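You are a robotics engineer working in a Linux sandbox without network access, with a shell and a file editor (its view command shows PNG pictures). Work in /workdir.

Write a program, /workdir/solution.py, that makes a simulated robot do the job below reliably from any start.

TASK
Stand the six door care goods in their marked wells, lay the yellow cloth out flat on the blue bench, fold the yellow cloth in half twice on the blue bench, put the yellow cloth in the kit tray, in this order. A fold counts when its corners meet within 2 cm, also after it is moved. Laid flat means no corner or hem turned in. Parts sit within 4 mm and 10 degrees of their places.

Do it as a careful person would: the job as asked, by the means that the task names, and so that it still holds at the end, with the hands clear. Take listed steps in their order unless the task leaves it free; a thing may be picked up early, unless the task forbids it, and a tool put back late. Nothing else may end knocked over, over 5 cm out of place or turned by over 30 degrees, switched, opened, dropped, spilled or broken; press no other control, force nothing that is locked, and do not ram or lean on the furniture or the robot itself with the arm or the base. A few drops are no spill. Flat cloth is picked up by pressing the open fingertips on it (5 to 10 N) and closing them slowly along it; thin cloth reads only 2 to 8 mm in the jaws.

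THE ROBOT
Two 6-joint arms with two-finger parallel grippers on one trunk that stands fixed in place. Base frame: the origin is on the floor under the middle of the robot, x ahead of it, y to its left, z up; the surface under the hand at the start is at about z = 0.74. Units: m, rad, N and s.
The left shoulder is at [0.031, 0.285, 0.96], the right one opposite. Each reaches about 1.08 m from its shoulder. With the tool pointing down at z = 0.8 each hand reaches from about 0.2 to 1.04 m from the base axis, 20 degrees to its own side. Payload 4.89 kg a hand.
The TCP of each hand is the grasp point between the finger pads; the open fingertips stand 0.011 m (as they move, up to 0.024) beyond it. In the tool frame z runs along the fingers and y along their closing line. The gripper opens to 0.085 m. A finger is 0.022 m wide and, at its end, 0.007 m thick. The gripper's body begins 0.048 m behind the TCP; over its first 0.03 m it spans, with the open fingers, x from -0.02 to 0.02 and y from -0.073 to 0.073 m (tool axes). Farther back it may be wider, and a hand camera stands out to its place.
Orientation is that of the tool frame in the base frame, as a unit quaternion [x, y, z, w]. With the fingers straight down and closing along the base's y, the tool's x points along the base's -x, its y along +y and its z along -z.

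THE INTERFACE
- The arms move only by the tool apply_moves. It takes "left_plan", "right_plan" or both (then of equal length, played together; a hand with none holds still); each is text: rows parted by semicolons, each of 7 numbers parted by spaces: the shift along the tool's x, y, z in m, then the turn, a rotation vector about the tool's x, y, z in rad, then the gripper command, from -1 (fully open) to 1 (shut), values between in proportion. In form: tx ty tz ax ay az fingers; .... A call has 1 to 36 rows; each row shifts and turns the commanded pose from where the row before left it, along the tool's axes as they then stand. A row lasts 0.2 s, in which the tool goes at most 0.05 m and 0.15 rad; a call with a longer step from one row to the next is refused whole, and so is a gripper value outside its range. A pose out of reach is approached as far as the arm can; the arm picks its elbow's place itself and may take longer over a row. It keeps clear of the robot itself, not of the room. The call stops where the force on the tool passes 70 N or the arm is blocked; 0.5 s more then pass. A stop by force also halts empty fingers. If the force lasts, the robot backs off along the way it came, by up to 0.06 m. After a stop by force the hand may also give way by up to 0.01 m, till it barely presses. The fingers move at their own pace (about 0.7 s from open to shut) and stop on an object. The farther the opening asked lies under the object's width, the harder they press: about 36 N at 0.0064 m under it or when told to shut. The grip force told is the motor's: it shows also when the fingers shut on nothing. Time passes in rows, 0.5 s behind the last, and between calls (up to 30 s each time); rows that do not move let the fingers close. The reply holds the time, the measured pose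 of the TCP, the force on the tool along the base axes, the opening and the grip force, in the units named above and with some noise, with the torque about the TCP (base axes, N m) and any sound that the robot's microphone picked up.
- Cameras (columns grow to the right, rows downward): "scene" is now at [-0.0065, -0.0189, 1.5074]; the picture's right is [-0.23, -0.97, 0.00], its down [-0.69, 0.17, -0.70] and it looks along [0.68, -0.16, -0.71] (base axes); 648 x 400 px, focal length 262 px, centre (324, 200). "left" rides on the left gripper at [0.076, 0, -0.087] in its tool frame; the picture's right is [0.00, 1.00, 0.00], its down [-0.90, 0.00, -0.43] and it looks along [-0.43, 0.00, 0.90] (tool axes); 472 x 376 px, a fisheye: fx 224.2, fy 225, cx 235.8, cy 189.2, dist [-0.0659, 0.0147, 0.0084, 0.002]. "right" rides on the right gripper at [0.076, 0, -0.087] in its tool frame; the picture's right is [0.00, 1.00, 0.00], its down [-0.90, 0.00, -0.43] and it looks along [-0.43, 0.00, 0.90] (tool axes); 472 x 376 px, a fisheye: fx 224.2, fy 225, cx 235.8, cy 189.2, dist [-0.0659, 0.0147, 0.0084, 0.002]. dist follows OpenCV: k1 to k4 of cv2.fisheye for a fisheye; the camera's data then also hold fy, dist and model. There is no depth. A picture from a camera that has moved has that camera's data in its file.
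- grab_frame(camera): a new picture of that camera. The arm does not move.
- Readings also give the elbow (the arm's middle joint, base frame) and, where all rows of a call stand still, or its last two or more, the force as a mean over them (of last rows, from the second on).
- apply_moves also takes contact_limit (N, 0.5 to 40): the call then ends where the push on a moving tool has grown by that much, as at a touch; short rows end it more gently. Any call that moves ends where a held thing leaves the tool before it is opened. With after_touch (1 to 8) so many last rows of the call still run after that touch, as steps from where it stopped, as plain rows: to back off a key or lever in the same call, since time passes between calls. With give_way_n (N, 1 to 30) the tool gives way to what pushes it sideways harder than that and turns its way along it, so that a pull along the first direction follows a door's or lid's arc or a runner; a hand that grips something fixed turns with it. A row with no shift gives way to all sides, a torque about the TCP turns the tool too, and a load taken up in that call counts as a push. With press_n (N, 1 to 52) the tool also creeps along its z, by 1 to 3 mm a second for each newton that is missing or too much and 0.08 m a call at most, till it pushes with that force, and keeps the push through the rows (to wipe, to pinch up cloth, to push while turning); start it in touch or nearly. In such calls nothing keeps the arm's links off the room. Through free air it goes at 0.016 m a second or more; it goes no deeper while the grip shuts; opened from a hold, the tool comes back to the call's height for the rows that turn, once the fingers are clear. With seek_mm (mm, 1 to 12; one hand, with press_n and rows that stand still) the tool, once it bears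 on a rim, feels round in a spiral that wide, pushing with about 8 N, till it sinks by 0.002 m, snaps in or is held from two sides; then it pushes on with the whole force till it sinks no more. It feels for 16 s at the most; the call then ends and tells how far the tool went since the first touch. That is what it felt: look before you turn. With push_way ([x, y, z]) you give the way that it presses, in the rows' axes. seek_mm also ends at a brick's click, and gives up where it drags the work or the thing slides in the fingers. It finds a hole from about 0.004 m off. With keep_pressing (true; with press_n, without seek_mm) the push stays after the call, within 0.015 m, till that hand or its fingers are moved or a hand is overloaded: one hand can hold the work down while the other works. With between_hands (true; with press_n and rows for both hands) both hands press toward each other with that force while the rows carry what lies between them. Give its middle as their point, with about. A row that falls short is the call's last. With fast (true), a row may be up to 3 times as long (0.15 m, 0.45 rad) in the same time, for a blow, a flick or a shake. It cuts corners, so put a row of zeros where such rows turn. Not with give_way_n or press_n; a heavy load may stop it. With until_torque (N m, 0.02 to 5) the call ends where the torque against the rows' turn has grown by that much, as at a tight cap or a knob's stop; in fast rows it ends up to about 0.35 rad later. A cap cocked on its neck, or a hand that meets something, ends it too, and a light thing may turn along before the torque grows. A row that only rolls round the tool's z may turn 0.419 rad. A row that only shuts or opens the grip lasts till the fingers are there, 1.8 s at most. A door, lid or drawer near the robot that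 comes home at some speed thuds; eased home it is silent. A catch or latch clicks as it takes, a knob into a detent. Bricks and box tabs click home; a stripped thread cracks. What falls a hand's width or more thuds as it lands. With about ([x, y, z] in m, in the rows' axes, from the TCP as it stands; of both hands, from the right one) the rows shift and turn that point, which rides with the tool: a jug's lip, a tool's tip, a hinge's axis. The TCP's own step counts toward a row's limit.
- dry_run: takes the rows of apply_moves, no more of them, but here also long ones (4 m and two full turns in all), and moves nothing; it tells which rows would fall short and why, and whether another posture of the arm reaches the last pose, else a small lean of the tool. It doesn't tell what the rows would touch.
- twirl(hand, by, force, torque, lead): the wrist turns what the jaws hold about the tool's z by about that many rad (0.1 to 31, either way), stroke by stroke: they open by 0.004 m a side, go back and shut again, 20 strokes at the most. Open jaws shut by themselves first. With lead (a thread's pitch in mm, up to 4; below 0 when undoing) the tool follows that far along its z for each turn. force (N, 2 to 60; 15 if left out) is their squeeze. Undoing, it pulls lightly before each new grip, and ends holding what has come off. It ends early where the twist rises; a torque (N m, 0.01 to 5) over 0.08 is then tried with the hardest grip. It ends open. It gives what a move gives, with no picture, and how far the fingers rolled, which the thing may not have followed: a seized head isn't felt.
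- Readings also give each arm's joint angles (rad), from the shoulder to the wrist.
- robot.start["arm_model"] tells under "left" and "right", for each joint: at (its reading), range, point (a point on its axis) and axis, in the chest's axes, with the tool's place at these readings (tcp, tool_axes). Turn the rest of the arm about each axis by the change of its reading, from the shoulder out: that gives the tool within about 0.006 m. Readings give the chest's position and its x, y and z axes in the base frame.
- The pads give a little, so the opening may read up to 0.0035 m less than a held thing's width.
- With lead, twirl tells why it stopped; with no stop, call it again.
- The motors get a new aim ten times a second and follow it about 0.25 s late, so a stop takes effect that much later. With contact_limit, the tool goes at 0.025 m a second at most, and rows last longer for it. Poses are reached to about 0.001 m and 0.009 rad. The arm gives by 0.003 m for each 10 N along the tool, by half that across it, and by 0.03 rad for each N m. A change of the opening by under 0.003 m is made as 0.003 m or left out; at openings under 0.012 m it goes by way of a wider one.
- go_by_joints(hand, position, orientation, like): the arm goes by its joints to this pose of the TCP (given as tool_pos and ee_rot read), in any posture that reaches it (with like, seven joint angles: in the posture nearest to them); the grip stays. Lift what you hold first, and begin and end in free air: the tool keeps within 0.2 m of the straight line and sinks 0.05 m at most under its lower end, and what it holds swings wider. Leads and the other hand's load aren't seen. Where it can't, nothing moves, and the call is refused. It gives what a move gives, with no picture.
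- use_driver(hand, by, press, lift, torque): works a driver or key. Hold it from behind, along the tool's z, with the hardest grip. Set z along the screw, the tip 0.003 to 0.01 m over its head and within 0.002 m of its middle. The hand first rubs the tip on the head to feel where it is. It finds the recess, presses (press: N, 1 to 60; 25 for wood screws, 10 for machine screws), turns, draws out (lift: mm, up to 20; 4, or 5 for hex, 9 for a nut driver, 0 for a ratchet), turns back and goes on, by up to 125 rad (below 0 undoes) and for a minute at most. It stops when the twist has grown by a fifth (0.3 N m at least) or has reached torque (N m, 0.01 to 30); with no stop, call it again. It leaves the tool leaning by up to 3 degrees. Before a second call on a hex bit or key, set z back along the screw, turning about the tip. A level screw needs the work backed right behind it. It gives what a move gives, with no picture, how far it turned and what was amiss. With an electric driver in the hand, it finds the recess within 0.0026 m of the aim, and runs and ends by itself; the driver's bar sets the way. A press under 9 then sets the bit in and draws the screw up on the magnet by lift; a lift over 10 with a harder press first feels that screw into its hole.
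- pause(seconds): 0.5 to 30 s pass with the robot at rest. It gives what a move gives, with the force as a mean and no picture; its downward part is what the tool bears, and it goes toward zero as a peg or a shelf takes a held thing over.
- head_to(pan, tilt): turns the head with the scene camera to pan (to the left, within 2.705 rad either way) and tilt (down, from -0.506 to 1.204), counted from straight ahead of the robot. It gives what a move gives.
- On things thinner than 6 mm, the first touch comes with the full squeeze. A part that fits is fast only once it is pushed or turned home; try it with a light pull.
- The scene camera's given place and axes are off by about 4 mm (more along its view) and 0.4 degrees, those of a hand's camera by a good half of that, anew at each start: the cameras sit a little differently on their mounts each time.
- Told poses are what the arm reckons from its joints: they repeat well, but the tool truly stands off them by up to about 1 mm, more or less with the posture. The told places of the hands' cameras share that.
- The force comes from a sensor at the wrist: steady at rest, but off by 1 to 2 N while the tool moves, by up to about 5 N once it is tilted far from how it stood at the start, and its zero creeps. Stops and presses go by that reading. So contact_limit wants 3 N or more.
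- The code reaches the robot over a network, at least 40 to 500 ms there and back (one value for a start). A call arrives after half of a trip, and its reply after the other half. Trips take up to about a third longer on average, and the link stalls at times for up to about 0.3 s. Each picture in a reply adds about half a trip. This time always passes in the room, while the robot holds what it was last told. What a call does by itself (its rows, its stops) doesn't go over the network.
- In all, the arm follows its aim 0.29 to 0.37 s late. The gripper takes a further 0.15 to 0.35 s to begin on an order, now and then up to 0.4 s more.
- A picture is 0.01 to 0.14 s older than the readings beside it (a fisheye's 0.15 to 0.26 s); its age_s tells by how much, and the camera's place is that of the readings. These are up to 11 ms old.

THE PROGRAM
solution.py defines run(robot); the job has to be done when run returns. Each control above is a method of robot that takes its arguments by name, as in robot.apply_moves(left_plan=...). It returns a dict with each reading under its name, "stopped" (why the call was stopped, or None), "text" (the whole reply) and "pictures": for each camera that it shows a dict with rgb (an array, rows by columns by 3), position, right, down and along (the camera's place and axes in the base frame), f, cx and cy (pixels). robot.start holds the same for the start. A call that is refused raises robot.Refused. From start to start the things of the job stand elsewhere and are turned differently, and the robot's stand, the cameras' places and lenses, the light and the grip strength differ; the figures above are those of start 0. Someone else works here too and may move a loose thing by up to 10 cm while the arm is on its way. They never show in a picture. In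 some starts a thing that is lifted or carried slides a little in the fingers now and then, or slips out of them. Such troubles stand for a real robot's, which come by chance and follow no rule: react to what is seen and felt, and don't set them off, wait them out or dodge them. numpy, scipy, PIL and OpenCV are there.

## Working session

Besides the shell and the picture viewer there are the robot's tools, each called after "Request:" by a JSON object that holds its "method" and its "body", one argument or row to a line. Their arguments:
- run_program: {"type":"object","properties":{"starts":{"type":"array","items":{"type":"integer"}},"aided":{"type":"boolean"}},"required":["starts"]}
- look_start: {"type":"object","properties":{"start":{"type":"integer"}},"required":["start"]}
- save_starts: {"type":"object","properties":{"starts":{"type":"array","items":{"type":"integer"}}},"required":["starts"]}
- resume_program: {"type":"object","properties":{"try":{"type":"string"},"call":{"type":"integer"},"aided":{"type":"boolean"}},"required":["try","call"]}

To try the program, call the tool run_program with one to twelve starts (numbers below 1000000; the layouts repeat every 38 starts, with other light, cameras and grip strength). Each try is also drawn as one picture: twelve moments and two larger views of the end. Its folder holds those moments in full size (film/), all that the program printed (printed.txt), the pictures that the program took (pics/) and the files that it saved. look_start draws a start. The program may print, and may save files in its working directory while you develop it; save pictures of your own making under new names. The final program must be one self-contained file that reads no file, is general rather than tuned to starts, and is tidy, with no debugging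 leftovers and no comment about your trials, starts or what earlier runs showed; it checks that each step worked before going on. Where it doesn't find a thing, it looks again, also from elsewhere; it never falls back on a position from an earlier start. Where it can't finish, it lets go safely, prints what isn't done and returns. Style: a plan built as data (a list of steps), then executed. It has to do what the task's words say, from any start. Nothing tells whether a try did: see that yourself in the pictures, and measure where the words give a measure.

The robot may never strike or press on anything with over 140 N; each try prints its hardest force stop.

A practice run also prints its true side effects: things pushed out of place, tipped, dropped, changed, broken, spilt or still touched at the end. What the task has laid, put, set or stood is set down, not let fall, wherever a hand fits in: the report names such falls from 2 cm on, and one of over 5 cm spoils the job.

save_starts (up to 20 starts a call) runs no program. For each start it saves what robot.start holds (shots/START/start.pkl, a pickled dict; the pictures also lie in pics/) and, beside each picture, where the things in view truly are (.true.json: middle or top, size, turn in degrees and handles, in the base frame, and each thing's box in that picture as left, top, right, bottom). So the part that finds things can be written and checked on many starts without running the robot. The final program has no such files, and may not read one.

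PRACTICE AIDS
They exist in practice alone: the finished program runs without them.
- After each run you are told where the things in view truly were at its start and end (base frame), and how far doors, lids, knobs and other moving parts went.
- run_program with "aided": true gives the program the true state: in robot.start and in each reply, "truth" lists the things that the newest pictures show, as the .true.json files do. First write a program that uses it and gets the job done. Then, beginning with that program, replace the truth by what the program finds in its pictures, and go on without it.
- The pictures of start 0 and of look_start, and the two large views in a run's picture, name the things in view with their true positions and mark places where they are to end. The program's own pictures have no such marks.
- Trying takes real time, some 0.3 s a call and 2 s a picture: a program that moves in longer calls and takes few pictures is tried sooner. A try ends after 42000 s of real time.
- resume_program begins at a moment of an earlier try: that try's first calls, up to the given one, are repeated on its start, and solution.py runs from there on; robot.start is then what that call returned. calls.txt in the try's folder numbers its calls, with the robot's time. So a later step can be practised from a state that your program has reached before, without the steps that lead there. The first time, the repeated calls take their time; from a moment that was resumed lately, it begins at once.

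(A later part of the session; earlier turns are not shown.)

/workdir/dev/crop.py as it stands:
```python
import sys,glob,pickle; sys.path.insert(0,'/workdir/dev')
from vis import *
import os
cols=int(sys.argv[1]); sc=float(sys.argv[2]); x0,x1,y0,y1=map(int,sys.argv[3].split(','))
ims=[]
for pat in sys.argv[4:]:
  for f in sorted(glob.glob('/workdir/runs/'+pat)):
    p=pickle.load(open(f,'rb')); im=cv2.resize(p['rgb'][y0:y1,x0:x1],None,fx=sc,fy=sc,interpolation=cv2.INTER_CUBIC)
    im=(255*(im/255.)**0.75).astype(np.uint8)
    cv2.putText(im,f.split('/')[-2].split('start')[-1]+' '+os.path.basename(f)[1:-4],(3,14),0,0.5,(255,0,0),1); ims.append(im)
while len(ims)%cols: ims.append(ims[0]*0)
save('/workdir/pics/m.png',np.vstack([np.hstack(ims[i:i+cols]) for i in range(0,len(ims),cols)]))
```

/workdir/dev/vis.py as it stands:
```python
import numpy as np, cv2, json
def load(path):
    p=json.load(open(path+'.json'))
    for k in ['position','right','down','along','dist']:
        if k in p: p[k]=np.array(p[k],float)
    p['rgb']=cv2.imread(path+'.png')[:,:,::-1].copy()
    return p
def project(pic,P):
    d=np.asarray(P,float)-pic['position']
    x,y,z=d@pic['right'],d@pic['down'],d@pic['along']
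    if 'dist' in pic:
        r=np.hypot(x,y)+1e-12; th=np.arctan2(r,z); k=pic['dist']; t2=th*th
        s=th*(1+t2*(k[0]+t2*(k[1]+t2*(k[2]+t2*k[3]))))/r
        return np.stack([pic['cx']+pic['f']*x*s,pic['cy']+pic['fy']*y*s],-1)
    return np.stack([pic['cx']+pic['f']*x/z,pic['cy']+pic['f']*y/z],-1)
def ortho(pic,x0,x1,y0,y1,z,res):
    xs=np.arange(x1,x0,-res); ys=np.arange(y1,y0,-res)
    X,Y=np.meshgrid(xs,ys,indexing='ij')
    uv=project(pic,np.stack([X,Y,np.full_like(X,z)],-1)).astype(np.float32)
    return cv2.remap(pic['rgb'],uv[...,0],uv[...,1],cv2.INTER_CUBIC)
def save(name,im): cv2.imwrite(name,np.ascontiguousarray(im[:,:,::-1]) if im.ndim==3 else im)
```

Request:
{"method": "run_program", "body": {
  "starts": [0,5,15,17,18,19,20,22,23,28,30,33],
  "aided": true
}}

```text
start 0: the program ran to its end; ended at 266 s after 164 calls; force stops 0; side effects: none; picture: runs/022_start0/film.png
truly, at the start (base frame, m): white wax stick middle [0.744, 0.108, 0.767], turned 76.0 degrees; beige wax stick middle [0.73, 0.176, 0.767], turned 12.0 degrees; red wax stick middle [0.764, 0.327, 0.767], turned 148.0 degrees; brown wax stick middle [0.705, 0.312, 0.767], turned -165.0 degrees; door oil bottle middle [0.688, 0.37, 0.78], turned -162.0 degrees; green wax tin middle [0.659, 0.184, 0.757], turned -47.0 degrees; yellow cloth middle [0.873, -0.061, 0.756], its own corners [[0.787, -0.009, 0.742], [0.779, -0.093, 0.75], [0.965, -0.078, 0.741], [0.93, 0.036, 0.741]], 27% lying open; blue bench top [0.84, -0.08, 0.74], turned -90.0 degrees; kit tray top [0.762, -0.33, 0.746], turned -90.0 degrees; kit tray middle [0.795, -0.33, 0.755], turned -90.0 degrees
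truly, at the end (base frame, m): white wax stick middle [0.744, 0.108, 0.767], turned 76.0 degrees; beige wax stick middle [0.73, 0.176, 0.767], turned 12.0 degrees; red wax stick middle [0.764, 0.327, 0.767], turned 148.0 degrees; brown wax stick middle [0.705, 0.312, 0.767], turned -165.0 degrees; door oil bottle middle [0.688, 0.37, 0.78], turned -162.0 degrees; green wax tin middle [0.795, -0.347, 0.763], turned -44.0 degrees; yellow cloth middle [0.873, -0.061, 0.756], its own corners [[0.787, -0.009, 0.742], [0.779, -0.093, 0.75], [0.965, -0.078, 0.741], [0.93, 0.036, 0.741]], 27% lying open; blue bench top [0.84, -0.08, 0.74], turned -90.0 degrees; kit tray top [0.758, -0.329, 0.746], turned -89.0 degrees; kit tray middle [0.791, -0.328, 0.755], turned -89.0 degrees; care kit leaflet middle [0.976, 0.297, 0.873], turned -89.0 degrees

start 5: the program ran to its end; ended at 248 s after 138 calls; force stops 0; side effects: none; picture: runs/022_start5/film.png
truly, at the start (base frame, m): white wax stick middle [0.793, 0.209, 0.767], turned -104.0 degrees; beige wax stick middle [0.789, 0.348, 0.767], turned -106.0 degrees; red wax stick middle [0.678, 0.265, 0.767], turned 48.0 degrees; brown wax stick middle [0.823, 0.45, 0.767], turned -98.0 degrees; door oil bottle middle [0.838, 0.254, 0.78], turned 2.0 degrees; green wax tin middle [0.717, 0.356, 0.757], turned -126.0 degrees; yellow cloth middle [0.799, -0.073, 0.757], its own corners [[0.697, -0.037, 0.741], [0.706, -0.121, 0.749], [0.876, -0.061, 0.741], [0.825, 0.031, 0.741]], 30% lying open; blue bench top [0.84, -0.08, 0.74], turned -90.0 degrees; kit tray top [0.762, -0.33, 0.746], turned -90.0 degrees; kit tray middle [0.795, -0.33, 0.755], turned -90.0 degrees
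truly, at the end (base frame, m): white wax stick middle [0.793, 0.209, 0.767], turned -104.0 degrees; beige wax stick middle [0.789, 0.348, 0.767], turned -106.0 degrees; red wax stick middle [0.703, -0.264, 0.755], turned 39.0 degrees; brown wax stick middle [0.823, 0.45, 0.767], turned -98.0 degrees; door oil bottle middle [0.838, 0.254, 0.78], turned 2.0 degrees; green wax tin middle [0.717, 0.356, 0.757], turned -126.0 degrees; yellow cloth middle [0.799, -0.073, 0.757], its own corners [[0.697, -0.037, 0.741], [0.706, -0.121, 0.749], [0.876, -0.061, 0.741], [0.825, 0.031, 0.741]], 30% lying open; blue bench top [0.84, -0.08, 0.74], turned -90.0 degrees; kit tray top [0.762, -0.33, 0.746], turned -90.0 degrees; kit tray middle [0.795, -0.33, 0.755], turned -90.0 degrees; care kit leaflet middle [0.986, 0.307, 0.873], turned -88.0 degrees

start 15: the program ran to its end; ended at 394 s after 220 calls; force stops 0; side effects: none; picture: runs/022_start15/film.png
truly, at the start (base frame, m): white wax stick middle [0.781, 0.293, 0.767], turned -174.0 degrees; beige wax stick middle [0.783, 0.2, 0.767], turned 16.0 degrees; red wax stick middle [0.837, 0.458, 0.767], turned -28.0 degrees; brown wax stick middle [0.858, 0.241, 0.767], turned -33.0 degrees; door oil bottle middle [0.768, 0.089, 0.78], turned -169.0 degrees; green wax tin middle [0.731, 0.392, 0.757], turned 10.0 degrees; yellow cloth middle [0.825, -0.052, 0.756], its own corners [[0.743, -0.012, 0.741], [0.721, -0.067, 0.751], [0.909, -0.068, 0.741], [0.894, 0.037, 0.741]], 30% lying open; blue bench top [0.84, -0.08, 0.74], turned -90.0 degrees; kit tray top [0.762, -0.33, 0.746], turned -90.0 degrees; kit tray middle [0.795, -0.33, 0.755], turned -90.0 degrees; care kit leaflet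 middle [0.987, 0.3, 0.873], turned -90.0 degrees
truly, at the end (base frame, m): white wax stick middle [0.903, -0.235, 0.773], turned -172.0 degrees; beige wax stick middle [0.903, -0.266, 0.773], turned 16.0 degrees; red wax stick middle [0.903, -0.297, 0.773], turned -28.0 degrees; brown wax stick middle [0.903, -0.328, 0.773], turned -33.0 degrees; door oil bottle middle [0.903, -0.364, 0.786], turned -170.0 degrees; green wax tin middle [0.902, -0.411, 0.763], turned 9.0 degrees; yellow cloth middle [0.825, -0.052, 0.756], its own corners [[0.743, -0.012, 0.741], [0.721, -0.067, 0.751], [0.909, -0.068, 0.741], [0.894, 0.037, 0.741]], 30% lying open; blue bench top [0.84, -0.08, 0.74], turned -90.0 degrees; kit tray top [0.764, -0.329, 0.746], turned -90.0 degrees; kit tray middle [0.797, -0.329, 0.755], turned -90.0 degrees; care kit leaflet middle [0.987, 0.3, 0.873], turned -90.0 degrees

start 17: the program ran to its end; ended at 356 s after 191 calls; force stops 0; side effects: none; picture: runs/022_start17/film.png
truly, at the start (base frame, m): white wax stick middle [0.793, 0.205, 0.767], turned -37.0 degrees; beige wax stick middle [0.633, 0.384, 0.767], turned 72.0 degrees; red wax stick middle [0.748, 0.189, 0.767], turned -144.0 degrees; brown wax stick middle [0.734, 0.36, 0.767], turned -66.0 degrees; door oil bottle middle [0.785, 0.279, 0.78], turned 112.0 degrees; green wax tin middle [0.7, 0.053, 0.757], turned 55.0 degrees; yellow cloth middle [0.87, -0.065, 0.758], its own corners [[0.805, 0.006, 0.741], [0.768, -0.053, 0.75], [0.955, -0.117, 0.741], [0.955, 0.01, 0.741]], 28% lying open; blue bench top [0.84, -0.08, 0.74], turned -90.0 degrees; kit tray top [0.762, -0.33, 0.746], turned -90.0 degrees; kit tray middle [0.795, -0.33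, 0.755], turned -90.0 degrees
truly, at the end (base frame, m): white wax stick middle [0.901, -0.256, 0.773], turned 0.0 degrees; beige wax stick middle [0.633, 0.384, 0.767], turned 72.0 degrees; red wax stick middle [0.9, -0.297, 0.773], turned -143.0 degrees; brown wax stick middle [0.734, 0.36, 0.767], turned -66.0 degrees; door oil bottle middle [0.785, 0.279, 0.78], turned 112.0 degrees; green wax tin middle [0.9, -0.413, 0.763], turned 63.0 degrees; yellow cloth middle [0.87, -0.065, 0.758], its own corners [[0.805, 0.006, 0.741], [0.768, -0.053, 0.75], [0.955, -0.117, 0.741], [0.955, 0.01, 0.741]], 28% lying open; blue bench top [0.84, -0.08, 0.74], turned -90.0 degrees; kit tray top [0.762, -0.33, 0.746], turned -90.0 degrees; kit tray middle [0.795, -0.33, 0.755], turned -90.0 degrees; care kit leaflet middle [0.98, 0.293, 0.873], turned -90.0 degrees

start 18: the program ran to its end; ended at 461 s after 239 calls; force stops 0; side effects: none; picture: runs/022_start18/film.png
truly, at the start (base frame, m): white wax stick middle [0.704, 0.334, 0.767], turned -31.0 degrees; beige wax stick middle [0.745, 0.456, 0.767], turned 87.0 degrees; red wax stick middle [0.684, 0.542, 0.767], turned 178.0 degrees; brown wax stick middle [0.825, 0.472, 0.767], turned -79.0 degrees; door oil bottle middle [0.724, 0.177, 0.78], turned 125.0 degrees; green wax tin middle [0.668, 0.418, 0.757], turned 25.0 degrees; yellow cloth middle [0.794, 0.05, 0.758], its own corners [[0.728, 0.094, 0.741], [0.699, 0.028, 0.746], [0.874, 0.035, 0.744], [0.797, 0.111, 0.758]], 29% lying open; blue bench top [0.84, 0.02, 0.74], turned -90.0 degrees; kit tray top [0.762, -0.23, 0.746], turned -90.0 degrees; care kit leaflet middle [0.989, 0.392, 0.873], turned -89.0 degrees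; kit tray middle [0.795, -0.23, 0.755], turned -90.0 degrees
truly, at the end (base frame, m): white wax stick middle [0.901, -0.137, 0.773], turned -33.0 degrees; beige wax stick middle [0.901, -0.168, 0.773], turned 87.0 degrees; red wax stick middle [0.901, -0.199, 0.773], turned 178.0 degrees; brown wax stick middle [0.901, -0.23, 0.773], turned -83.0 degrees; door oil bottle middle [0.901, -0.267, 0.786], turned 125.0 degrees; green wax tin middle [0.9, -0.314, 0.763], turned 26.0 degrees; yellow cloth middle [0.794, 0.05, 0.758], its own corners [[0.728, 0.094, 0.741], [0.699, 0.028, 0.746], [0.874, 0.035, 0.744], [0.797, 0.111, 0.758]], 29% lying open; blue bench top [0.84, 0.02, 0.74], turned -90.0 degrees; kit tray top [0.761, -0.23, 0.746], turned -90.0 degrees; kit tray middle [0.794, -0.23, 0.755], turned -90.0 degrees; care kit leaflet middle [0.989, 0.392, 0.873], turned -89.0 degrees

start 19: the program ran to its end; ended at 449 s after 235 calls; force stops 0; side effects: none; picture: runs/022_start19/film.png
truly, at the start (base frame, m): white wax stick middle [0.801, 0.109, 0.767], turned -131.0 degrees; beige wax stick middle [0.652, 0.368, 0.767], turned -116.0 degrees; red wax stick middle [0.827, 0.36, 0.767], turned -169.0 degrees; brown wax stick middle [0.703, 0.346, 0.767], turned -142.0 degrees; door oil bottle middle [0.78, 0.43, 0.78], turned 64.0 degrees; green wax tin middle [0.729, 0.213, 0.757], turned -49.0 degrees; yellow cloth middle [0.859, -0.047, 0.756], its own corners [[0.769, -0.003, 0.741], [0.77, -0.076, 0.77], [0.958, -0.081, 0.741], [0.861, 0.039, 0.749]], 29% lying open; blue bench top [0.84, -0.08, 0.74], turned -90.0 degrees; kit tray top [0.762, -0.33, 0.746], turned -90.0 degrees; kit tray middle [0.795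, -0.33, 0.755], turned -90.0 degrees
truly, at the end (base frame, m): white wax stick middle [0.9, -0.234, 0.773], turned -132.0 degrees; beige wax stick middle [0.901, -0.265, 0.773], turned -113.0 degrees; red wax stick middle [0.9, -0.296, 0.773], turned -168.0 degrees; brown wax stick middle [0.9, -0.327, 0.773], turned -137.0 degrees; door oil bottle middle [0.9, -0.364, 0.786], turned 67.0 degrees; green wax tin middle [0.903, -0.41, 0.763], turned -47.0 degrees; yellow cloth middle [0.859, -0.047, 0.756], its own corners [[0.769, -0.003, 0.741], [0.77, -0.076, 0.77], [0.958, -0.081, 0.741], [0.861, 0.039, 0.749]], 29% lying open; blue bench top [0.84, -0.08, 0.74], turned -90.0 degrees; kit tray top [0.762, -0.329, 0.746], turned -90.0 degrees; kit tray middle [0.795, -0.329, 0.755], turned -90.0 degrees; care kit leaflet middle [0.954, 0.293, 0.873], turned -91.0 degrees

start 20: the program ran to its end; ended at 450 s after 220 calls; force stops 0; side effects: none; picture: runs/022_start20/film.png
truly, at the start (base frame, m): white wax stick middle [0.742, 0.336, 0.767], turned 145.0 degrees; beige wax stick middle [0.63, 0.332, 0.767], turned 95.0 degrees; red wax stick middle [0.677, 0.357, 0.767], turned -67.0 degrees; brown wax stick middle [0.816, 0.381, 0.767], turned 94.0 degrees; door oil bottle middle [0.804, 0.081, 0.78], turned 44.0 degrees; green wax tin middle [0.719, 0.1, 0.757], turned -37.0 degrees; yellow cloth middle [0.864, -0.058, 0.756], its own corners [[0.804, 0.007, 0.741], [0.757, -0.053, 0.752], [0.95, -0.097, 0.741], [0.949, 0.017, 0.741]], 29% lying open; blue bench top [0.84, -0.08, 0.74], turned -90.0 degrees; kit tray top [0.762, -0.33, 0.746], turned -90.0 degrees; kit tray middle [0.795, -0.33, 0.755], turned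 -90.0 degrees
truly, at the end (base frame, m): white wax stick middle [0.902, -0.238, 0.773], turned 144.0 degrees; beige wax stick middle [0.902, -0.269, 0.773], turned 102.0 degrees; red wax stick middle [0.902, -0.3, 0.773], turned -67.0 degrees; brown wax stick middle [0.902, -0.331, 0.773], turned 89.0 degrees; door oil bottle middle [0.902, -0.368, 0.786], turned 38.0 degrees; green wax tin middle [0.899, -0.415, 0.763], turned 14.0 degrees; yellow cloth middle [0.864, -0.058, 0.756], its own corners [[0.804, 0.007, 0.741], [0.757, -0.053, 0.752], [0.95, -0.097, 0.741], [0.949, 0.017, 0.741]], 29% lying open; blue bench top [0.84, -0.08, 0.74], turned -90.0 degrees; kit tray top [0.762, -0.33, 0.746], turned -90.0 degrees; kit tray middle [0.795, -0.331, 0.755], turned -90.0 degrees; care kit leaflet middle [0.969, 0.304, 0.873], turned -90.0 degrees

start 22: the program ran to its end; ended at 435 s after 249 calls; force stops 0; side effects: none; picture: runs/022_start22/film.png
truly, at the start (base frame, m): white wax stick middle [0.652, 0.042, 0.767], turned 76.0 degrees; beige wax stick middle [0.685, 0.422, 0.767], turned -149.0 degrees; red wax stick middle [0.763, 0.09, 0.767], turned 4.0 degrees; brown wax stick middle [0.699, 0.178, 0.767], turned -63.0 degrees; door oil bottle middle [0.798, 0.294, 0.78], turned -113.0 degrees; green wax tin middle [0.707, 0.255, 0.757], turned 25.0 degrees; yellow cloth middle [0.86, -0.025, 0.757], its own corners [[0.763, 0.044, 0.741], [0.757, -0.031, 0.749], [0.95, -0.068, 0.741], [0.958, 0.046, 0.741]], 29% lying open; blue bench top [0.84, -0.08, 0.74], turned -90.0 degrees; kit tray top [0.762, -0.33, 0.746], turned -90.0 degrees; kit tray middle [0.795, -0.33, 0.755], turned -90.0 degrees
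truly, at the end (base frame, m): white wax stick middle [0.903, -0.239, 0.773], turned 75.0 degrees; beige wax stick middle [0.902, -0.27, 0.773], turned -150.0 degrees; red wax stick middle [0.902, -0.301, 0.773], turned 12.0 degrees; brown wax stick middle [0.902, -0.332, 0.773], turned -63.0 degrees; door oil bottle middle [0.902, -0.369, 0.786], turned -114.0 degrees; green wax tin middle [0.899, -0.416, 0.763], turned 26.0 degrees; yellow cloth middle [0.86, -0.025, 0.757], its own corners [[0.763, 0.044, 0.741], [0.757, -0.031, 0.749], [0.95, -0.068, 0.741], [0.958, 0.046, 0.741]], 29% lying open; blue bench top [0.84, -0.08, 0.74], turned -90.0 degrees; kit tray top [0.762, -0.331, 0.746], turned -90.0 degrees; kit tray middle [0.795, -0.332, 0.755], turned -90.0 degrees; care kit leaflet middle [0.987, 0.3, 0.873], turned -90.0 degrees

start 23: the program ran to its end; ended at 470 s after 240 calls; force stops 0; side effects: none; picture: runs/022_start23/film.png
truly, at the start (base frame, m): white wax stick middle [0.839, 0.301, 0.767], turned -57.0 degrees; beige wax stick middle [0.692, 0.3, 0.767], turned 96.0 degrees; red wax stick middle [0.688, 0.52, 0.767], turned -93.0 degrees; brown wax stick middle [0.76, 0.567, 0.767], turned -137.0 degrees; door oil bottle middle [0.833, 0.231, 0.78], turned -74.0 degrees; green wax tin middle [0.687, 0.401, 0.757], turned 127.0 degrees; yellow cloth middle [0.798, 0.031, 0.756], its own corners [[0.751, 0.09, 0.741], [0.694, 0.043, 0.753], [0.879, -0.04, 0.741], [0.837, 0.101, 0.748]], 30% lying open; blue bench top [0.84, 0.02, 0.74], turned -90.0 degrees; kit tray top [0.762, -0.23, 0.746], turned -90.0 degrees; care kit leaflet middle [0.972, 0.386, 0.873], turned -90.0 degrees; kit tray middle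 [0.795, -0.23, 0.755], turned -90.0 degrees
truly, at the end (base frame, m): white wax stick middle [0.903, -0.137, 0.773], turned -65.0 degrees; beige wax stick middle [0.903, -0.168, 0.773], turned 98.0 degrees; red wax stick middle [0.903, -0.199, 0.773], turned -94.0 degrees; brown wax stick middle [0.903, -0.23, 0.773], turned -133.0 degrees; door oil bottle middle [0.903, -0.267, 0.786], turned -82.0 degrees; green wax tin middle [0.901, -0.315, 0.763], turned 131.0 degrees; yellow cloth middle [0.798, 0.031, 0.756], its own corners [[0.751, 0.09, 0.741], [0.694, 0.043, 0.753], [0.879, -0.04, 0.741], [0.837, 0.101, 0.748]], 30% lying open; blue bench top [0.84, 0.02, 0.74], turned -90.0 degrees; kit tray top [0.763, -0.23, 0.746], turned -90.0 degrees; kit tray middle [0.796, -0.23, 0.755], turned -90.0 degrees; care kit leaflet middle [0.972, 0.386, 0.873], turned -90.0 degrees

start 28: the program ran to its end; ended at 474 s after 243 calls; force stops 0; side effects: none; picture: runs/022_start28/film.png
truly, at the start (base frame, m): white wax stick middle [0.728, 0.287, 0.767], turned 119.0 degrees; beige wax stick middle [0.697, 0.203, 0.767], turned 116.0 degrees; red wax stick middle [0.778, 0.223, 0.767], turned 100.0 degrees; brown wax stick middle [0.838, 0.471, 0.767], turned 140.0 degrees; door oil bottle middle [0.779, 0.358, 0.78], turned 82.0 degrees; green wax tin middle [0.768, 0.161, 0.757], turned -65.0 degrees; yellow cloth middle [0.886, -0.021, 0.756], its own corners [[0.802, 0.039, 0.741], [0.791, -0.041, 0.749], [0.985, -0.041, 0.741], [0.892, 0.061, 0.741]], 27% lying open; blue bench top [0.84, -0.03, 0.74], turned -90.0 degrees; kit tray top [0.762, -0.28, 0.746], turned -90.0 degrees; kit tray middle [0.795, -0.28, 0.755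], turned -90.0 degrees; care kit leaflet middle [0.979, 0.349, 0.873], turned -91.0 degrees
truly, at the end (base frame, m): white wax stick middle [0.901, -0.186, 0.773], turned 112.0 degrees; beige wax stick middle [0.901, -0.217, 0.773], turned 114.0 degrees; red wax stick middle [0.901, -0.248, 0.773], turned 104.0 degrees; brown wax stick middle [0.901, -0.279, 0.773], turned 136.0 degrees; door oil bottle middle [0.901, -0.316, 0.786], turned 82.0 degrees; green wax tin middle [0.9, -0.363, 0.763], turned -64.0 degrees; yellow cloth middle [0.886, -0.021, 0.756], its own corners [[0.802, 0.039, 0.741], [0.791, -0.041, 0.749], [0.985, -0.041, 0.741], [0.892, 0.061, 0.741]], 27% lying open; blue bench top [0.84, -0.03, 0.74], turned -90.0 degrees; kit tray top [0.761, -0.279, 0.746], turned -90.0 degrees; kit tray middle [0.794, -0.279, 0.755], turned -90.0 degrees; care kit leaflet middle [0.979, 0.349, 0.873], turned -91.0 degrees

start 30: the program ran to its end; ended at 531 s after 258 calls; force stops 0; side effects: none; picture: runs/022_start30/film.png
truly, at the start (base frame, m): white wax stick middle [0.647, 0.289, 0.767], turned -142.0 degrees; beige wax stick middle [0.722, 0.237, 0.767], turned -95.0 degrees; red wax stick middle [0.846, 0.13, 0.767], turned 133.0 degrees; brown wax stick middle [0.735, 0.33, 0.767], turned -127.0 degrees; door oil bottle middle [0.814, 0.353, 0.78], turned -24.0 degrees; green wax tin middle [0.748, 0.168, 0.757], turned 39.0 degrees; yellow cloth middle [0.853, -0.015, 0.758], its own corners [[0.768, 0.047, 0.741], [0.752, -0.029, 0.75], [0.935, -0.063, 0.741], [0.898, 0.08, 0.748]], 30% lying open; blue bench top [0.84, -0.08, 0.74], turned -90.0 degrees; kit tray top [0.762, -0.33, 0.746], turned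 -90.0 degrees; kit tray middle [0.795, -0.33, 0.755], turned -90.0 degrees; care kit leaflet middle [0.979, 0.295, 0.873], turned -90.0 degrees
truly, at the end (base frame, m): white wax stick middle [0.904, -0.237, 0.773], turned -136.0 degrees; beige wax stick middle [0.904, -0.268, 0.773], turned -95.0 degrees; red wax stick middle [0.904, -0.299, 0.773], turned 130.0 degrees; brown wax stick middle [0.904, -0.33, 0.773], turned -127.0 degrees; door oil bottle middle [0.904, -0.367, 0.786], turned -25.0 degrees; green wax tin middle [0.902, -0.414, 0.763], turned 43.0 degrees; yellow cloth middle [0.853, -0.015, 0.758], its own corners [[0.768, 0.047, 0.741], [0.752, -0.029, 0.75], [0.935, -0.063, 0.741], [0.898, 0.08, 0.748]], 30% lying open; blue bench top [0.84, -0.08, 0.74], turned -90.0 degrees; kit tray top [0.764, -0.33, 0.746], turned -90.0 degrees; kit tray middle [0.797, -0.33, 0.755], turned -90.0 degrees; care kit leaflet middle [0.979, 0.295, 0.873], turned -90.0 degrees

start 33: the program ran to its end; ended at 537 s after 307 calls; force stops 0; side effects: none; picture: runs/022_start33/film.png
truly, at the start (base frame, m): white wax stick middle [0.73, 0.447, 0.767], turned 11.0 degrees; beige wax stick middle [0.824, 0.372, 0.767], turned -149.0 degrees; red wax stick middle [0.822, 0.119, 0.767], turned 31.0 degrees; brown wax stick middle [0.79, 0.475, 0.767], turned 110.0 degrees; door oil bottle middle [0.665, 0.318, 0.78], turned -148.0 degrees; green wax tin middle [0.741, 0.211, 0.757], turned -18.0 degrees; yellow cloth middle [0.831, -0.056, 0.757], its own corners [[0.783, 0.01, 0.741], [0.732, -0.042, 0.75], [0.896, -0.121, 0.741], [0.873, 0.027, 0.747]], 29% lying open; blue bench top [0.84, -0.08, 0.74], turned -90.0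 degrees; kit tray top [0.762, -0.33, 0.746], turned -90.0 degrees; care kit leaflet middle [0.98, 0.295, 0.873], turned -92.0 degrees; kit tray middle [0.795, -0.33, 0.755], turned -90.0 degrees
truly, at the end (base frame, m): white wax stick middle [0.902, -0.239, 0.773], turned 11.0 degrees; beige wax stick middle [0.901, -0.27, 0.773], turned -149.0 degrees; red wax stick middle [0.901, -0.301, 0.773], turned 30.0 degrees; brown wax stick middle [0.901, -0.332, 0.773], turned 112.0 degrees; door oil bottle middle [0.901, -0.369, 0.786], turned -149.0 degrees; green wax tin middle [0.899, -0.417, 0.763], turned -12.0 degrees; yellow cloth middle [0.831, -0.056, 0.757], its own corners [[0.783, 0.01, 0.741], [0.732, -0.042, 0.75], [0.896, -0.121, 0.741], [0.873, 0.027, 0.747]], 29% lying open; blue bench top [0.84, -0.08, 0.74], turned -90.0 degrees; kit tray top [0.761, -0.332, 0.746], turned -90.0 degrees; kit tray middle [0.794, -0.332, 0.755], turned -90.0 degrees; care kit leaflet middle [0.98, 0.295, 0.873], turned -92.0 degrees
```

```bash
cd /workdir; for s in 0 5 17; do echo "#### $s"; grep -v "^CLOTH\|^  t=\|^  carry\|^FOUND" runs/022_start$s/log.txt | cut -c1-200 | tail -n +12 | head -60; done
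```

```text
#### 0
THING goods care kit leaflet [0.976, 0.297, 0.873] yaw -89.0 tilt 0
GOODS [ 0.4594  2.1057 -2.4756  0.9554  2.05    3.4113] {'green': array([-0.002,  0.001]), 'door ': array([-0.001, -0.   ]), 'beige': array([-0.   ,  0.001]), 'red w': array([-0.002,  0.   ]), 'white'
== good
== green
HOVER green wax tin [0.6585 0.1848 0.74  ] 1.0 [0.659, 0.184, 0.757]
THING green green wax tin [0.646, 0.101, 0.757] yaw -46.0 tilt 0
HOVER green wax tin [0.6453 0.1003 0.74  ] 1.0 [0.646, 0.101, 0.757]
stand good 1 of 6 in its well: stopped in row 21 (right hand): the held thing left the tool; the commanded pose is now the measured one
== good
THING good green wax tin [0.674, -0.232, 0.787] yaw -46.0 tilt 0
stand good 1 of 6 in its well: the green wax tin is not found
== good
stand good 1 of 6 in its well: the green wax tin is not found
== good
REFOUND [ 0.6734 -0.2321  0.746 ] 0.48473456477125487 {'name': 'green wax tin', 'centre': [0.674, -0.232, 0.787], 'size': [0.04, 0.04, 0.035], 'yaw': -46.0, 'tilt': 0, 'foot_top_z': [0.77, 0.805]}
== green
HOVER green wax tin [ 0.6726 -0.2197  0.746 ] 0.85994494 [0.674, -0.232, 0.787]
stand good 1 of 6 in its well: stopped in row 12 (right hand): the held thing left the tool; the commanded pose is now the measured one
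== good
THING good green wax tin [0.795, -0.347, 0.763] yaw -44.0 tilt 0
THING good kit tray [0.791, -0.328, 0.755] yaw -89.0 tilt 0
stand good 1 of 6 in its well: the green wax tin is not found
Not done: stand good 1 of 6 in its well; stand good 2 of 6 in its well; stand good 3 of 6 in its well; stand good 4 of 6 in its well; stand good 5 of 6 in its well; stand good 6 of 6 in its well; slid
== final
END t 261.7
#### 5
THING goods care kit leaflet [0.986, 0.307, 0.873] yaw -88.0 tilt 0
GOODS [-0.4913 -0.9939  1.4797  0.267   0.8108 -2.5026] {'green': array([0.   , 0.001]), 'door ': array([-0.001,  0.001]), 'white': array([-0.001,  0.001]), 'beige': array([0.001, 0.002]), 'red w': ar
== good
== red
HOVER red wax stick [0.6786 0.2661 0.74  ] 1.0 [0.678, 0.265, 0.767]
THING red red wax stick [0.644, 0.099, 0.767] yaw 48.0 tilt 0
HOVER red wax stick [0.6446 0.0976 0.74  ] 1.0 [0.644, 0.099, 0.767]
stand good 1 of 6 in its well: stopped in row 20 (right hand): the held thing left the tool; the commanded pose is now the measured one
== good
THING good red wax stick [0.703, -0.264, 0.755] yaw 39.0 tilt 90
REFOUND [ 0.7086 -0.2522  0.746 ] 0.8125277707974116 {'name': 'red wax stick', 'centre': [0.703, -0.264, 0.755], 'size': [0.018, 0.018, 0.055], 'yaw': 39.0, 'tilt': 90, 'foot_top_z': [0.746, 0.764]}
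== red
HOVER red wax stick [ 0.7061 -0.2597  0.746 ] 0.69683653 [0.703, -0.264, 0.755]
stand good 1 of 6 in its well: the red wax stick is not in the jaws
== good
REFOUND [ 0.7086 -0.2547  0.746 ] 0.9011809299389522 {'name': 'red wax stick', 'centre': [0.703, -0.264, 0.755], 'size': [0.018, 0.018, 0.055], 'yaw': 39.0, 'tilt': 90, 'foot_top_z': [0.746, 0.764]}
== red
HOVER red wax stick [ 0.706  -0.2639  0.746 ] 0.8570494 [0.703, -0.264, 0.755]
stand good 1 of 6 in its well: the red wax stick is not in the jaws
== good
REFOUND [ 0.7085 -0.2564  0.746 ] 0.8777165353298187 {'name': 'red wax stick', 'centre': [0.703, -0.264, 0.755], 'size': [0.018, 0.018, 0.055], 'yaw': 39.0, 'tilt': 90, 'foot_top_z': [0.746, 0.764]}
== red
HOVER red wax stick [ 0.7052 -0.2637  0.746 ] 0.78597176 [0.703, -0.264, 0.755]
stand good 1 of 6 in its well: the red wax stick is not in the jaws
== good
REFOUND [ 0.7052 -0.2512  0.746 ] 0.8615422705809275 {'name': 'red wax stick', 'centre': [0.703, -0.264, 0.755], 'size': [0.018, 0.018, 0.055], 'yaw': 39.0, 'tilt': 90, 'foot_top_z': [0.746, 0.764]}
== red
HOVER red wax stick [ 0.7062 -0.2535  0.746 ] 0.8599215 [0.703, -0.264, 0.755]
stand good 1 of 6 in its well: the red wax stick is not in the jaws
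REFOUND [ 0.7062 -0.2535  0.746 ] 0.8846483627955118 {'name': 'red wax stick', 'centre': [0.703, -0.264, 0.755], 'size': [0.018, 0.018, 0.055], 'yaw': 39.0, 'tilt': 90, 'foot_top_z': [0.746, 0.764]}
Not done: stand good 1 of 6 in its well; stand good 2 of 6 in its well; stand good 3 of 6 in its well; stand good 4 of 6 in its well; stand good 5 of 6 in its well; stand good 6 of 6 in its well; slid
== final
END t 243.9
#### 17
THING goods care kit leaflet [0.98, 0.293, 0.873] yaw -90.0 tilt 0
GOODS [ 1.079  -0.9026  0.0219  2.2575  1.4147 -2.9645] {'green': array([-0., -0.]), 'door ': array([-0.   , -0.001]), 'white': array([-0.001,  0.   ]), 'beige': array([-0.001, -0.001]), 'red w': arra
== good
== green
HOVER green wax tin [0.6983 0.0522 0.74  ] 1.0 [0.7, 0.053, 0.757]
THING green green wax tin [0.853, -0.413, 0.808] yaw 62.0 tilt 0
WELL [ 0.8999 -0.4135  0.762 ] 0.9924479 foot [ 0.8529 -0.4133  0.7875] true [0.853, -0.413, 0.808] 0
INSERT [0. 0. 0.] [ 0.0001  0.0001 -0.0012] [0.07, 0.04, 0.01]
== good
== red
THING red green wax tin [0.9, -0.413, 0.763] yaw 63.0 tilt 0
HOVER red wax stick [0.7477 0.19   0.74  ] 1.0 [0.748, 0.189, 0.767]
THING red red wax stick [0.646, 0.098, 0.767] yaw -144.0 tilt 0
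HOVER red wax stick [0.6444 0.0968 0.74  ] 1.0 [0.646, 0.098, 0.767]
THING red red wax stick [0.85, -0.297, 0.816] yaw -143.0 tilt 1
WELL [ 0.8998 -0.2983  0.762 ] 1.0 foot [ 0.8495 -0.2983  0.7882] true [0.85, -0.297, 0.816] 1
INSERT [0. 0. 0.] [ 0.0001  0.0001 -0.0002] [0.08, 0.04, 0.01]
== good
== white
THING white red wax stick [0.9, -0.297, 0.773] yaw -143.0 tilt 0
HOVER white wax stick [0.7922 0.2062 0.74  ] 0.97226065 [0.793, 0.205, 0.767]
THING white white wax stick [0.645, 0.098, 0.767] yaw -37.0 tilt 0
HOVER white wax stick [0.6443 0.0957 0.74  ] 0.9259755 [0.645, 0.098, 0.767]
THING white white wax stick [0.851, -0.235, 0.817] yaw -36.0 tilt 0
WELL [ 0.9002 -0.2359  0.762 ] 1.0 foot [ 0.8511 -0.2374  0.7888] true [0.851, -0.235, 0.817] 0
stand good 3 of 6 in its well: the white wax stick has left the jaws
== good
THING good white wax stick [0.901, -0.256, 0.773] yaw 0.0 tilt 90
REFOUND [ 0.8637 -0.3058  0.762 ] 0.605737899740537 {'name': 'white wax stick', 'centre': [0.901, -0.256, 0.773], 'size': [0.018, 0.018, 0.055], 'yaw': 0.0, 'tilt': 90, 'foot_top_z': [0.76, 0.786]}
== white
HOVER white wax stick [ 0.8729 -0.2974  0.762 ] 0.5846066 [0.901, -0.256, 0.773]
stand good 3 of 6 in its well: the white wax stick is not in the jaws
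== good
REFOUND [ 0.8554 -0.3124  0.762 ] 0.6903902942935626 {'name': 'white wax stick', 'centre': [0.901, -0.256, 0.773], 'size': [0.018, 0.018, 0.055], 'yaw': 0.0, 'tilt': 90, 'foot_top_z': [0.76, 0.786]}
== white
HOVER white wax stick [ 0.8645 -0.319   0.762 ] 0.56995004 [0.901, -0.256, 0.773]
stand good 3 of 6 in its well: the white wax stick is not in the jaws
== good
REFOUND [ 0.892 -0.389  0.762] 0.7231463650862375 {'name': 'white wax stick', 'centre': [0.901, -0.256, 0.773], 'size': [0.018, 0.018, 0.055], 'yaw': 0.0, 'tilt': 90, 'foot_top_z': [0.76, 0.786]}
== white
HOVER white wax stick [ 0.896  -0.3895  0.762 ] 0.54567695 [0.901, -0.256, 0.773]
stand good 3 of 6 in its well: the white wax stick is not in the jaws
== good
REFOUND [ 0.8585 -0.2795  0.762 ] 0.6585444589455922 {'name': 'white wax stick', 'centre': [0.901, -0.256, 0.773], 'size': [0.018, 0.018, 0.055], 'yaw': 0.0, 'tilt': 90, 'foot_top_z': [0.76, 0.786]}
== white
HOVER white wax stick [ 0.863  -0.2869  0.762 ] 0.52760184 [0.901, -0.256, 0.773]
stand good 3 of 6 in its well: the white wax stick is not in the jaws
REFOUND [ 0.8605 -0.2344  0.762 ] 0.6395158300797145 {'name': 'white wax stick', 'centre': [0.901, -0.256, 0.773], 'size': [0.018, 0.018, 0.055], 'yaw': 0.0, 'tilt': 90, 'foot_top_z': [0.76, 0.786]}
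Not done: stand good 3 of 6 in its well; stand good 4 of 6 in its well; stand good 5 of 6 in its well; stand good 6 of 6 in its well; slide the tray aside; slide the tray back
== final
END t 351.9
```

```bash
cd /workdir; for s in 15 18 19 20 22 23 28 30 33; do echo "#### $s $(grep -c INSERT runs/022_start$s/log.txt) inserts"; grep "^stand\|^slide\|^find\|REFOUND\|^INSERT \[[-01. ]*1" runs/022_start$s/log.txt | cut -c1-170; done
```

```text
#### 15 6 inserts
#### 18 10 inserts
INSERT [1. 0. 0.] [0.0012 0.0007 0.0179] [-0.15, -0.08, -0.01]
INSERT [-1. -0. -0.] [-0.0019 -0.0004 -0.0003] [-0.18, -0.11, -0.01]
INSERT [1. 0. 0.] [0.0018 0.0003 0.018 ] [-0.04, -0.08, -0.02]
INSERT [-1. -0. -0.] [-0.0018  0.0002  0.    ] [0.03, -0.04, 0.0]
#### 19 8 inserts
INSERT [1. 0. 0.] [0.0006 0.     0.0161] [-0.03, 0.12, 0.01]
INSERT [-1. -0. -0.] [-0.0016  0.     -0.0003] [0.0, -0.01, 0.01]
#### 20 6 inserts
#### 22 8 inserts
stand good 3 of 6 in its well: stopped in row 16 (right hand): the held thing left the tool; the commanded pose is now the measured one
REFOUND [ 0.6392 -0.1042  0.74  ] 1.1 {'name': 'red wax stick', 'centre': [0.639, -0.101, 0.767], 'size': [0.018, 0.018, 0.055], 'yaw': 7.0, 'tilt': 0, 'foot_top_z': [0.7
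INSERT [1. 0. 0.] [0.0019 0.     0.0181] [-0.04, 0.06, 0.0]
INSERT [-1. -0. -0.] [-0.0014  0.0001  0.0001] [0.02, 0.0, 0.01]
stand good 4 of 6 in its well: the green wax tin is not in the jaws
REFOUND [0.6329 0.0024 0.74  ] 1.025995597243309 {'name': 'green wax tin', 'centre': [0.632, 0.002, 0.757], 'size': [0.04, 0.04, 0.035], 'yaw': 23.0, 'tilt': 0, 'foot_top
#### 23 6 inserts
stand good 2 of 6 in its well: stopped in row 10 (left hand): the held thing left the tool; the commanded pose is now the measured one
REFOUND [0.6694 0.2055 0.74  ] 1.0222779512405396 {'name': 'door oil bottle', 'centre': [0.67, 0.205, 0.78], 'size': [0.03, 0.03, 0.081], 'yaw': -81.0, 'tilt': 0, 'foot_t
#### 28 12 inserts
INSERT [1. 0. 0.] [0.0013 0.0001 0.0177] [0.0, -0.03, 0.01]
INSERT [-1. -0. -0.] [-0.0014  0.     -0.0006] [0.01, -0.05, 0.02]
INSERT [1. 0. 0.] [ 0.0018 -0.0002  0.0182] [-0.02, 0.01, 0.0]
INSERT [-1. -0. -0.] [-0.0017 -0.0002  0.0002] [0.01, 0.02, 0.0]
INSERT [1. 0. 0.] [0.0015 0.001  0.0177] [0.08, 0.05, 0.0]
INSERT [-1. -0. -0.] [-0.0015 -0.0001 -0.0003] [0.13, 0.09, 0.01]
#### 30 10 inserts
stand good 1 of 6 in its well: the green wax tin is not in the jaws
REFOUND [0.6501 0.0493 0.74  ] 0.8238994856675466 {'name': 'green wax tin', 'centre': [0.649, 0.05, 0.757], 'size': [0.04, 0.04, 0.035], 'yaw': 39.0, 'tilt': 0, 'foot_top
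INSERT [1. 0. 0.] [ 0.0011 -0.0004  0.0174] [0.02, 0.0, 0.02]
INSERT [-1. -0. -0.] [-0.0017  0.0002 -0.0006] [-0.02, -0.04, 0.02]
INSERT [1. 0. 0.] [ 0.0016 -0.0001  0.018 ] [0.03, -0.01, 0.0]
INSERT [-1. -0. -0.] [-0.0019 -0.0001 -0.0004] [0.04, -0.04, 0.03]
#### 33 10 inserts
stand good 2 of 6 in its well: stopped in row 4 (left hand): the held thing left the tool; the commanded pose is now the measured one
REFOUND [0.8217 0.1159 0.74  ] 1.1 {'name': 'red wax stick', 'centre': [0.821, 0.118, 0.767], 'size': [0.018, 0.018, 0.055], 'yaw': 29.0, 'tilt': 0, 'foot_top_z': [0.74, 
stand good 4 of 6 in its well: stopped in row 22 (right hand): the held thing left the tool; the commanded pose is now the measured one
REFOUND [ 0.7066 -0.2773  0.746 ] 0.9418651600678762 {'name': 'beige wax stick', 'centre': [0.706, -0.276, 0.773], 'size': [0.018, 0.018, 0.055], 'yaw': -151.0, 'tilt': 0
INSERT [1. 0. 0.] [ 0.0011 -0.      0.0171] [0.04, -0.02, 0.0]
INSERT [-1. -0. -0.] [-0.0015  0.0003  0.0173] [0.05, -0.02, 0.01]
INSERT [0. 1. 0.] [-0.0003  0.001   0.0178] [0.05, 0.05, 0.0]
INSERT [-0. -1. -0.] [ 0.0004 -0.0021  0.0008] [0.06, 0.01, 0.01]
stand good 5 of 6 in its well: stopped in row 17 (left hand): the held thing left the tool; the commanded pose is now the measured one
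REFOUND [0.6574 0.1529 0.74  ] 1.0944292863210043 {'name': 'white wax stick', 'centre': [0.657, 0.153, 0.767], 'size': [0.018, 0.018, 0.055], 'yaw': 10.0, 'tilt': 0, 'foo
stand good 6 of 6 in its well: stopped in row 16 (left hand): the held thing left the tool; the commanded pose is now the measured one
REFOUND [0.6858 0.1971 0.74  ] 0.9761440833409627 {'name': 'brown wax stick', 'centre': [0.686, 0.198, 0.767], 'size': [0.018, 0.018, 0.055], 'yaw': 115.0, 'tilt': 0, 'fo
```

```bash
cd /workdir; grep -v "^CLOTH" runs/022_start17/log.txt | grep -B22 -A3 "left the jaws" | head -30 | cut -c1-220; for s in 0 5 22 23 33; do echo "## $s"; grep -v "^CLOTH\|^THING\|carry" runs/022_start$s/log.txt | grep -B2 "'stopped': 'stopped in row.*left the tool" | cut -c1-125,190-260; done
```

```text
  t=175.4 l [0.6451 0.0984 0.9304] e0.6 w=0.0280 g=0.1 F=[0.5, -0.9, -0.3]   (2s)
  t=178.1 l [0.5998 0.4184 0.9798] e0.5 w=0.0280 g=0.2 F=[0.2, -1.5, -0.7]   (4s)
  t=181.7 r [0.6449 0.0982 0.85  ] e0.2 w=0.0853 g=0.0 F=[0.1, -0.4, 0.0]   (6s)
THING white white wax stick [0.645, 0.098, 0.767] yaw -37.0 tilt 0
HOVER white wax stick [0.6443 0.0957 0.74  ] 0.9259755 [0.645, 0.098, 0.767]
  t=185.6 r [0.6449 0.096  0.8236] e0.7 w=0.0344 g=0.0 F=[-0.2, -0.4, -0.3]   (3s)
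  t=187.8 r [0.6437 0.0951 0.791 ] e1.0 w=0.0344 g=0.0 F=[0.2, -0.2, 0.5] {'contact_limit': 6}  (3s)
  t=189.9 r [0.6437 0.0951 0.7912] e0.2 w=0.0181 g=18.9 F=[0.4, -0.2, 0.7]   (3s)
  carry [0.6443 0.0957 0.788 ]
  t=191.6 r [0.6438 0.095  0.8392] e0.5 w=0.0181 g=18.3 F=[0.1, 0.0, -0.7]   (3s)
  carry [ 0.85  -0.237  0.788]
  t=197.6 r [ 0.8511 -0.2378  0.84  ] e1.4 w=0.0181 g=18.3 F=[0.5, -0.6, -0.5]   (12s)
THING white white wax stick [0.851, -0.235, 0.817] yaw -36.0 tilt 0
WELL [ 0.9002 -0.2359  0.762 ] 1.0 foot [ 0.8511 -0.2374  0.7888] true [0.851, -0.235, 0.817] 0
  carry [ 0.9002 -0.2359  0.788 ]
  t=200.9 r [ 0.9006 -0.236   0.8396] e0.6 w=0.0181 g=18.9 F=[-0.2, -0.3, -0.4]   (3s)
  carry [ 0.9002 -0.2359  0.764 ]
  t=202.7 r [ 0.9005 -0.2363  0.8153] e0.4 w=0.0181 g=19.2 F=[-0.5, -0.3, 0.6] {'contact_limit': 4}  (4s)
  carry [ 0.9002 -0.2359  0.7671]
  t=204.1 r [ 0.9004 -0.2362  0.8182] e0.2 w=0.0181 g=18.9 F=[0.6, 0.0, -0.9]   (3s)
  carry [ 0.9002 -0.2359  0.738 ]
  t=206.1 r [ 0.9011 -0.2361  0.8007] e11.5 w=0.0144 g=0.5 F=[0.6, -0.8, 0.5] {'contact_limit': 4} {'stopped': 'stopped in row 5 (right hand): the held thing left the tool; the commanded pose is now the measured one'} (4
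stand good 3 of 6 in its well: the white wax stick has left the jaws
== good
  t=207.9 r [ 0.9011 -0.2361  0.8007] e0.0 w=0.0344 g=0.0 F=[0.1, -0.8, 0.0]   (3s)
  t=209.5 r [ 0.9002 -0.236   0.9301] e0.9 w=0.0344 g=0.0 F=[-0.2, -0.3, -0.3]   (2s)
## 0
  t=91.8 r [0.6451 0.1001 0.7813] e0.3 w=0.0390 g=16.8 F=[0.0, 0.3, 0.7]   (4s)
  t=93.4 r [0.645  0.1001 0.8299] e0.7 w=0.0390 g=17.3 F=[-0.2, -0.2, -0.8]   (4s)
  t=98.0 r [ 0.7161 -0.2798  0.8301] e192.6 w=0.0352 g=0.0 F=[-0.4, -0.1, -0.2]  {'stopped': 'stopped in row 21 (right hand):sured one'} (8s)
--
  t=198.5 r [ 0.6735 -0.2194  0.7924] e3.0 w=0.0390 g=17.1 F=[0.3, 1.9, 10.7]   (7s)
  t=199.9 r [ 0.671  -0.22    0.8301] e4.4 w=0.0390 g=17.3 F=[-0.7, 0.1, -0.3]   (4s)
  t=202.8 r [ 0.8266 -0.3823  0.8345] e41.4 w=0.0365 g=0.2 F=[-0.1, 0.6, 0.2]  {'stopped': 'stopped in row 12 (right hand): tred one'} (6s)
## 5
  t=93.8 r [0.645  0.0975 0.792 ] e0.1 w=0.0180 g=19.1 F=[-0.6, 0.0, 0.4]   (4s)
  t=95.3 r [0.6447 0.0975 0.8403] e0.3 w=0.0180 g=19.3 F=[-0.3, -0.1, -0.4]   (3s)
  t=99.8 r [ 0.7162 -0.2801  0.8395] e139.8 w=0.0143 g=0.0 F=[-0.6, 0.0, 0.2]  {'stopped': 'stopped in row 20 (right hand): tred one'} (9s)
## 22
  t=149.2 r [0.7635 0.0878 0.7916] e0.2 w=0.0181 g=18.9 F=[-0.3, 0.1, 0.3]   (3s)
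  t=150.7 r [0.7636 0.0881 0.8393] e0.7 w=0.0181 g=19.1 F=[0.3, 0.2, -0.6]   (3s)
  t=154.4 r [ 0.6366 -0.1596  0.8403] e259.4 w=0.0136 g=0.1 F=[-0.3, 0.4, -0.3]  {'stopped': 'stopped in row 16 (right hand):sured one'} (7s)
## 23
  t=128.8 l [0.8325 0.2322 0.7944] e0.0 w=0.0295 g=17.3 F=[-0.1, 0.8, 0.2]   (6s)
  t=130.3 l [0.8323 0.232  0.8427] e0.5 w=0.0295 g=17.4 F=[0.2, 0.4, -0.8]   (3s)
  t=133.1 l [0.6454 0.2001 0.8425] e2.2 w=0.0260 g=0.0 F=[0.2, 0.5, -0.1]  {'stopped': 'stopped in row 10 (left hand): the hene'} (5s)
## 33
  t=114.4 l [0.8214 0.1184 0.792 ] e0.7 w=0.0341 g=0.0 F=[0.2, -0.5, 0.3] {'contact_limit': 6}  (3s)
  t=116.9 l [0.8214 0.1185 0.792 ] e0.1 w=0.0180 g=18.6 F=[-0.1, -0.6, 0.3]   (5s)
  t=118.5 l [0.8213 0.1185 0.8399] e0.4 w=0.0120 g=0.0 F=[0.2, -0.4, 0.0]  {'stopped': 'stopped in row 4 (left hand): the hele'} (3s)
--
  t=280.0 r [0.6452 0.094  0.7915] e0.1 w=0.0180 g=17.9 F=[-0.1, -0.2, 0.9]   (3s)
  t=281.3 r [0.6453 0.0937 0.8402] e0.8 w=0.0180 g=17.5 F=[0.3, -0.2, -0.1]   (3s)
  t=286.0 r [ 0.7593 -0.2801  0.8402] e94.2 w=0.0144 g=0.1 F=[0.2, -0.2, 0.7]  {'stopped': 'stopped in row 22 (right hand): tred one'} (9s)
--
  t=350.7 l [0.7302 0.4469 0.7909] e0.0 w=0.0180 g=18.7 F=[-0.5, -0.7, -0.4]   (3s)
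  t=352.0 l [0.7297 0.4472 0.8391] e0.6 w=0.0180 g=18.8 F=[-0.8, -0.8, -2.0]   (2s)
  t=355.9 l [0.6447 0.1003 0.8379] e4.4 w=0.0144 g=0.0 F=[-0.5, -0.7, -1.4]  {'stopped': 'stopped in row 17 (left hand): the  one'} (8s)
--
  t=420.7 l [0.7907 0.4752 0.7913] e0.1 w=0.0180 g=17.7 F=[-0.7, -0.6, 0.1]   (2s)
  t=422.2 l [0.7908 0.4744 0.8393] e0.7 w=0.0180 g=17.3 F=[-0.8, 0.0, -1.0]   (3s)
  t=425.9 l [0.6663 0.1442 0.8388] e52.4 w=0.0144 g=0.0 F=[-0.7, -0.4, -0.1]  {'stopped': 'stopped in row 16 (left hand): thed one'} (6s)
```

```bash
cd /workdir; ls runs/022_start17/ | tr '\n' ' '; python dev/crop.py 3 1.2 0,472,0,376 '022_start17/d02[0-3]*' '022_start5/d014*' '022_start0/d014*'
```

```text
calls.txt d001_wells_right.pkl d002_wells_right.pkl d003_wells_right.pkl d004_wells_right.pkl d005_goods_left.pkl d006_goods_left.pkl d007_goods_left.pkl d008_goods_left.pkl d009_goods_left.pkl d010_goods_left.pkl d011_green_right.pkl d012_green_right.pkl d013_red_left.pkl d014_red_right.pkl d015_red_right.pkl d016_white_left.pkl d017_white_right.pkl d018_white_right.pkl d019_good_right.pkl d020_good_right.pkl d021_good_right.pkl d022_white_right.pkl d023_good_right.pkl d024_good_right.pkl d025_good_right.pkl d026_white_right.pkl d027_good_right.pkl d028_good_right.pkl d029_good_right.pkl d030_white_right.pkl d031_good_right.pkl d032_good_right.pkl d033_good_right.pkl d034_white_right.pkl d035_white_right.pkl d036_white_right.pkl d037_white_right.pkl d038_final_scene.pkl film film.png log.txt pics printed.txt solution.py 
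```

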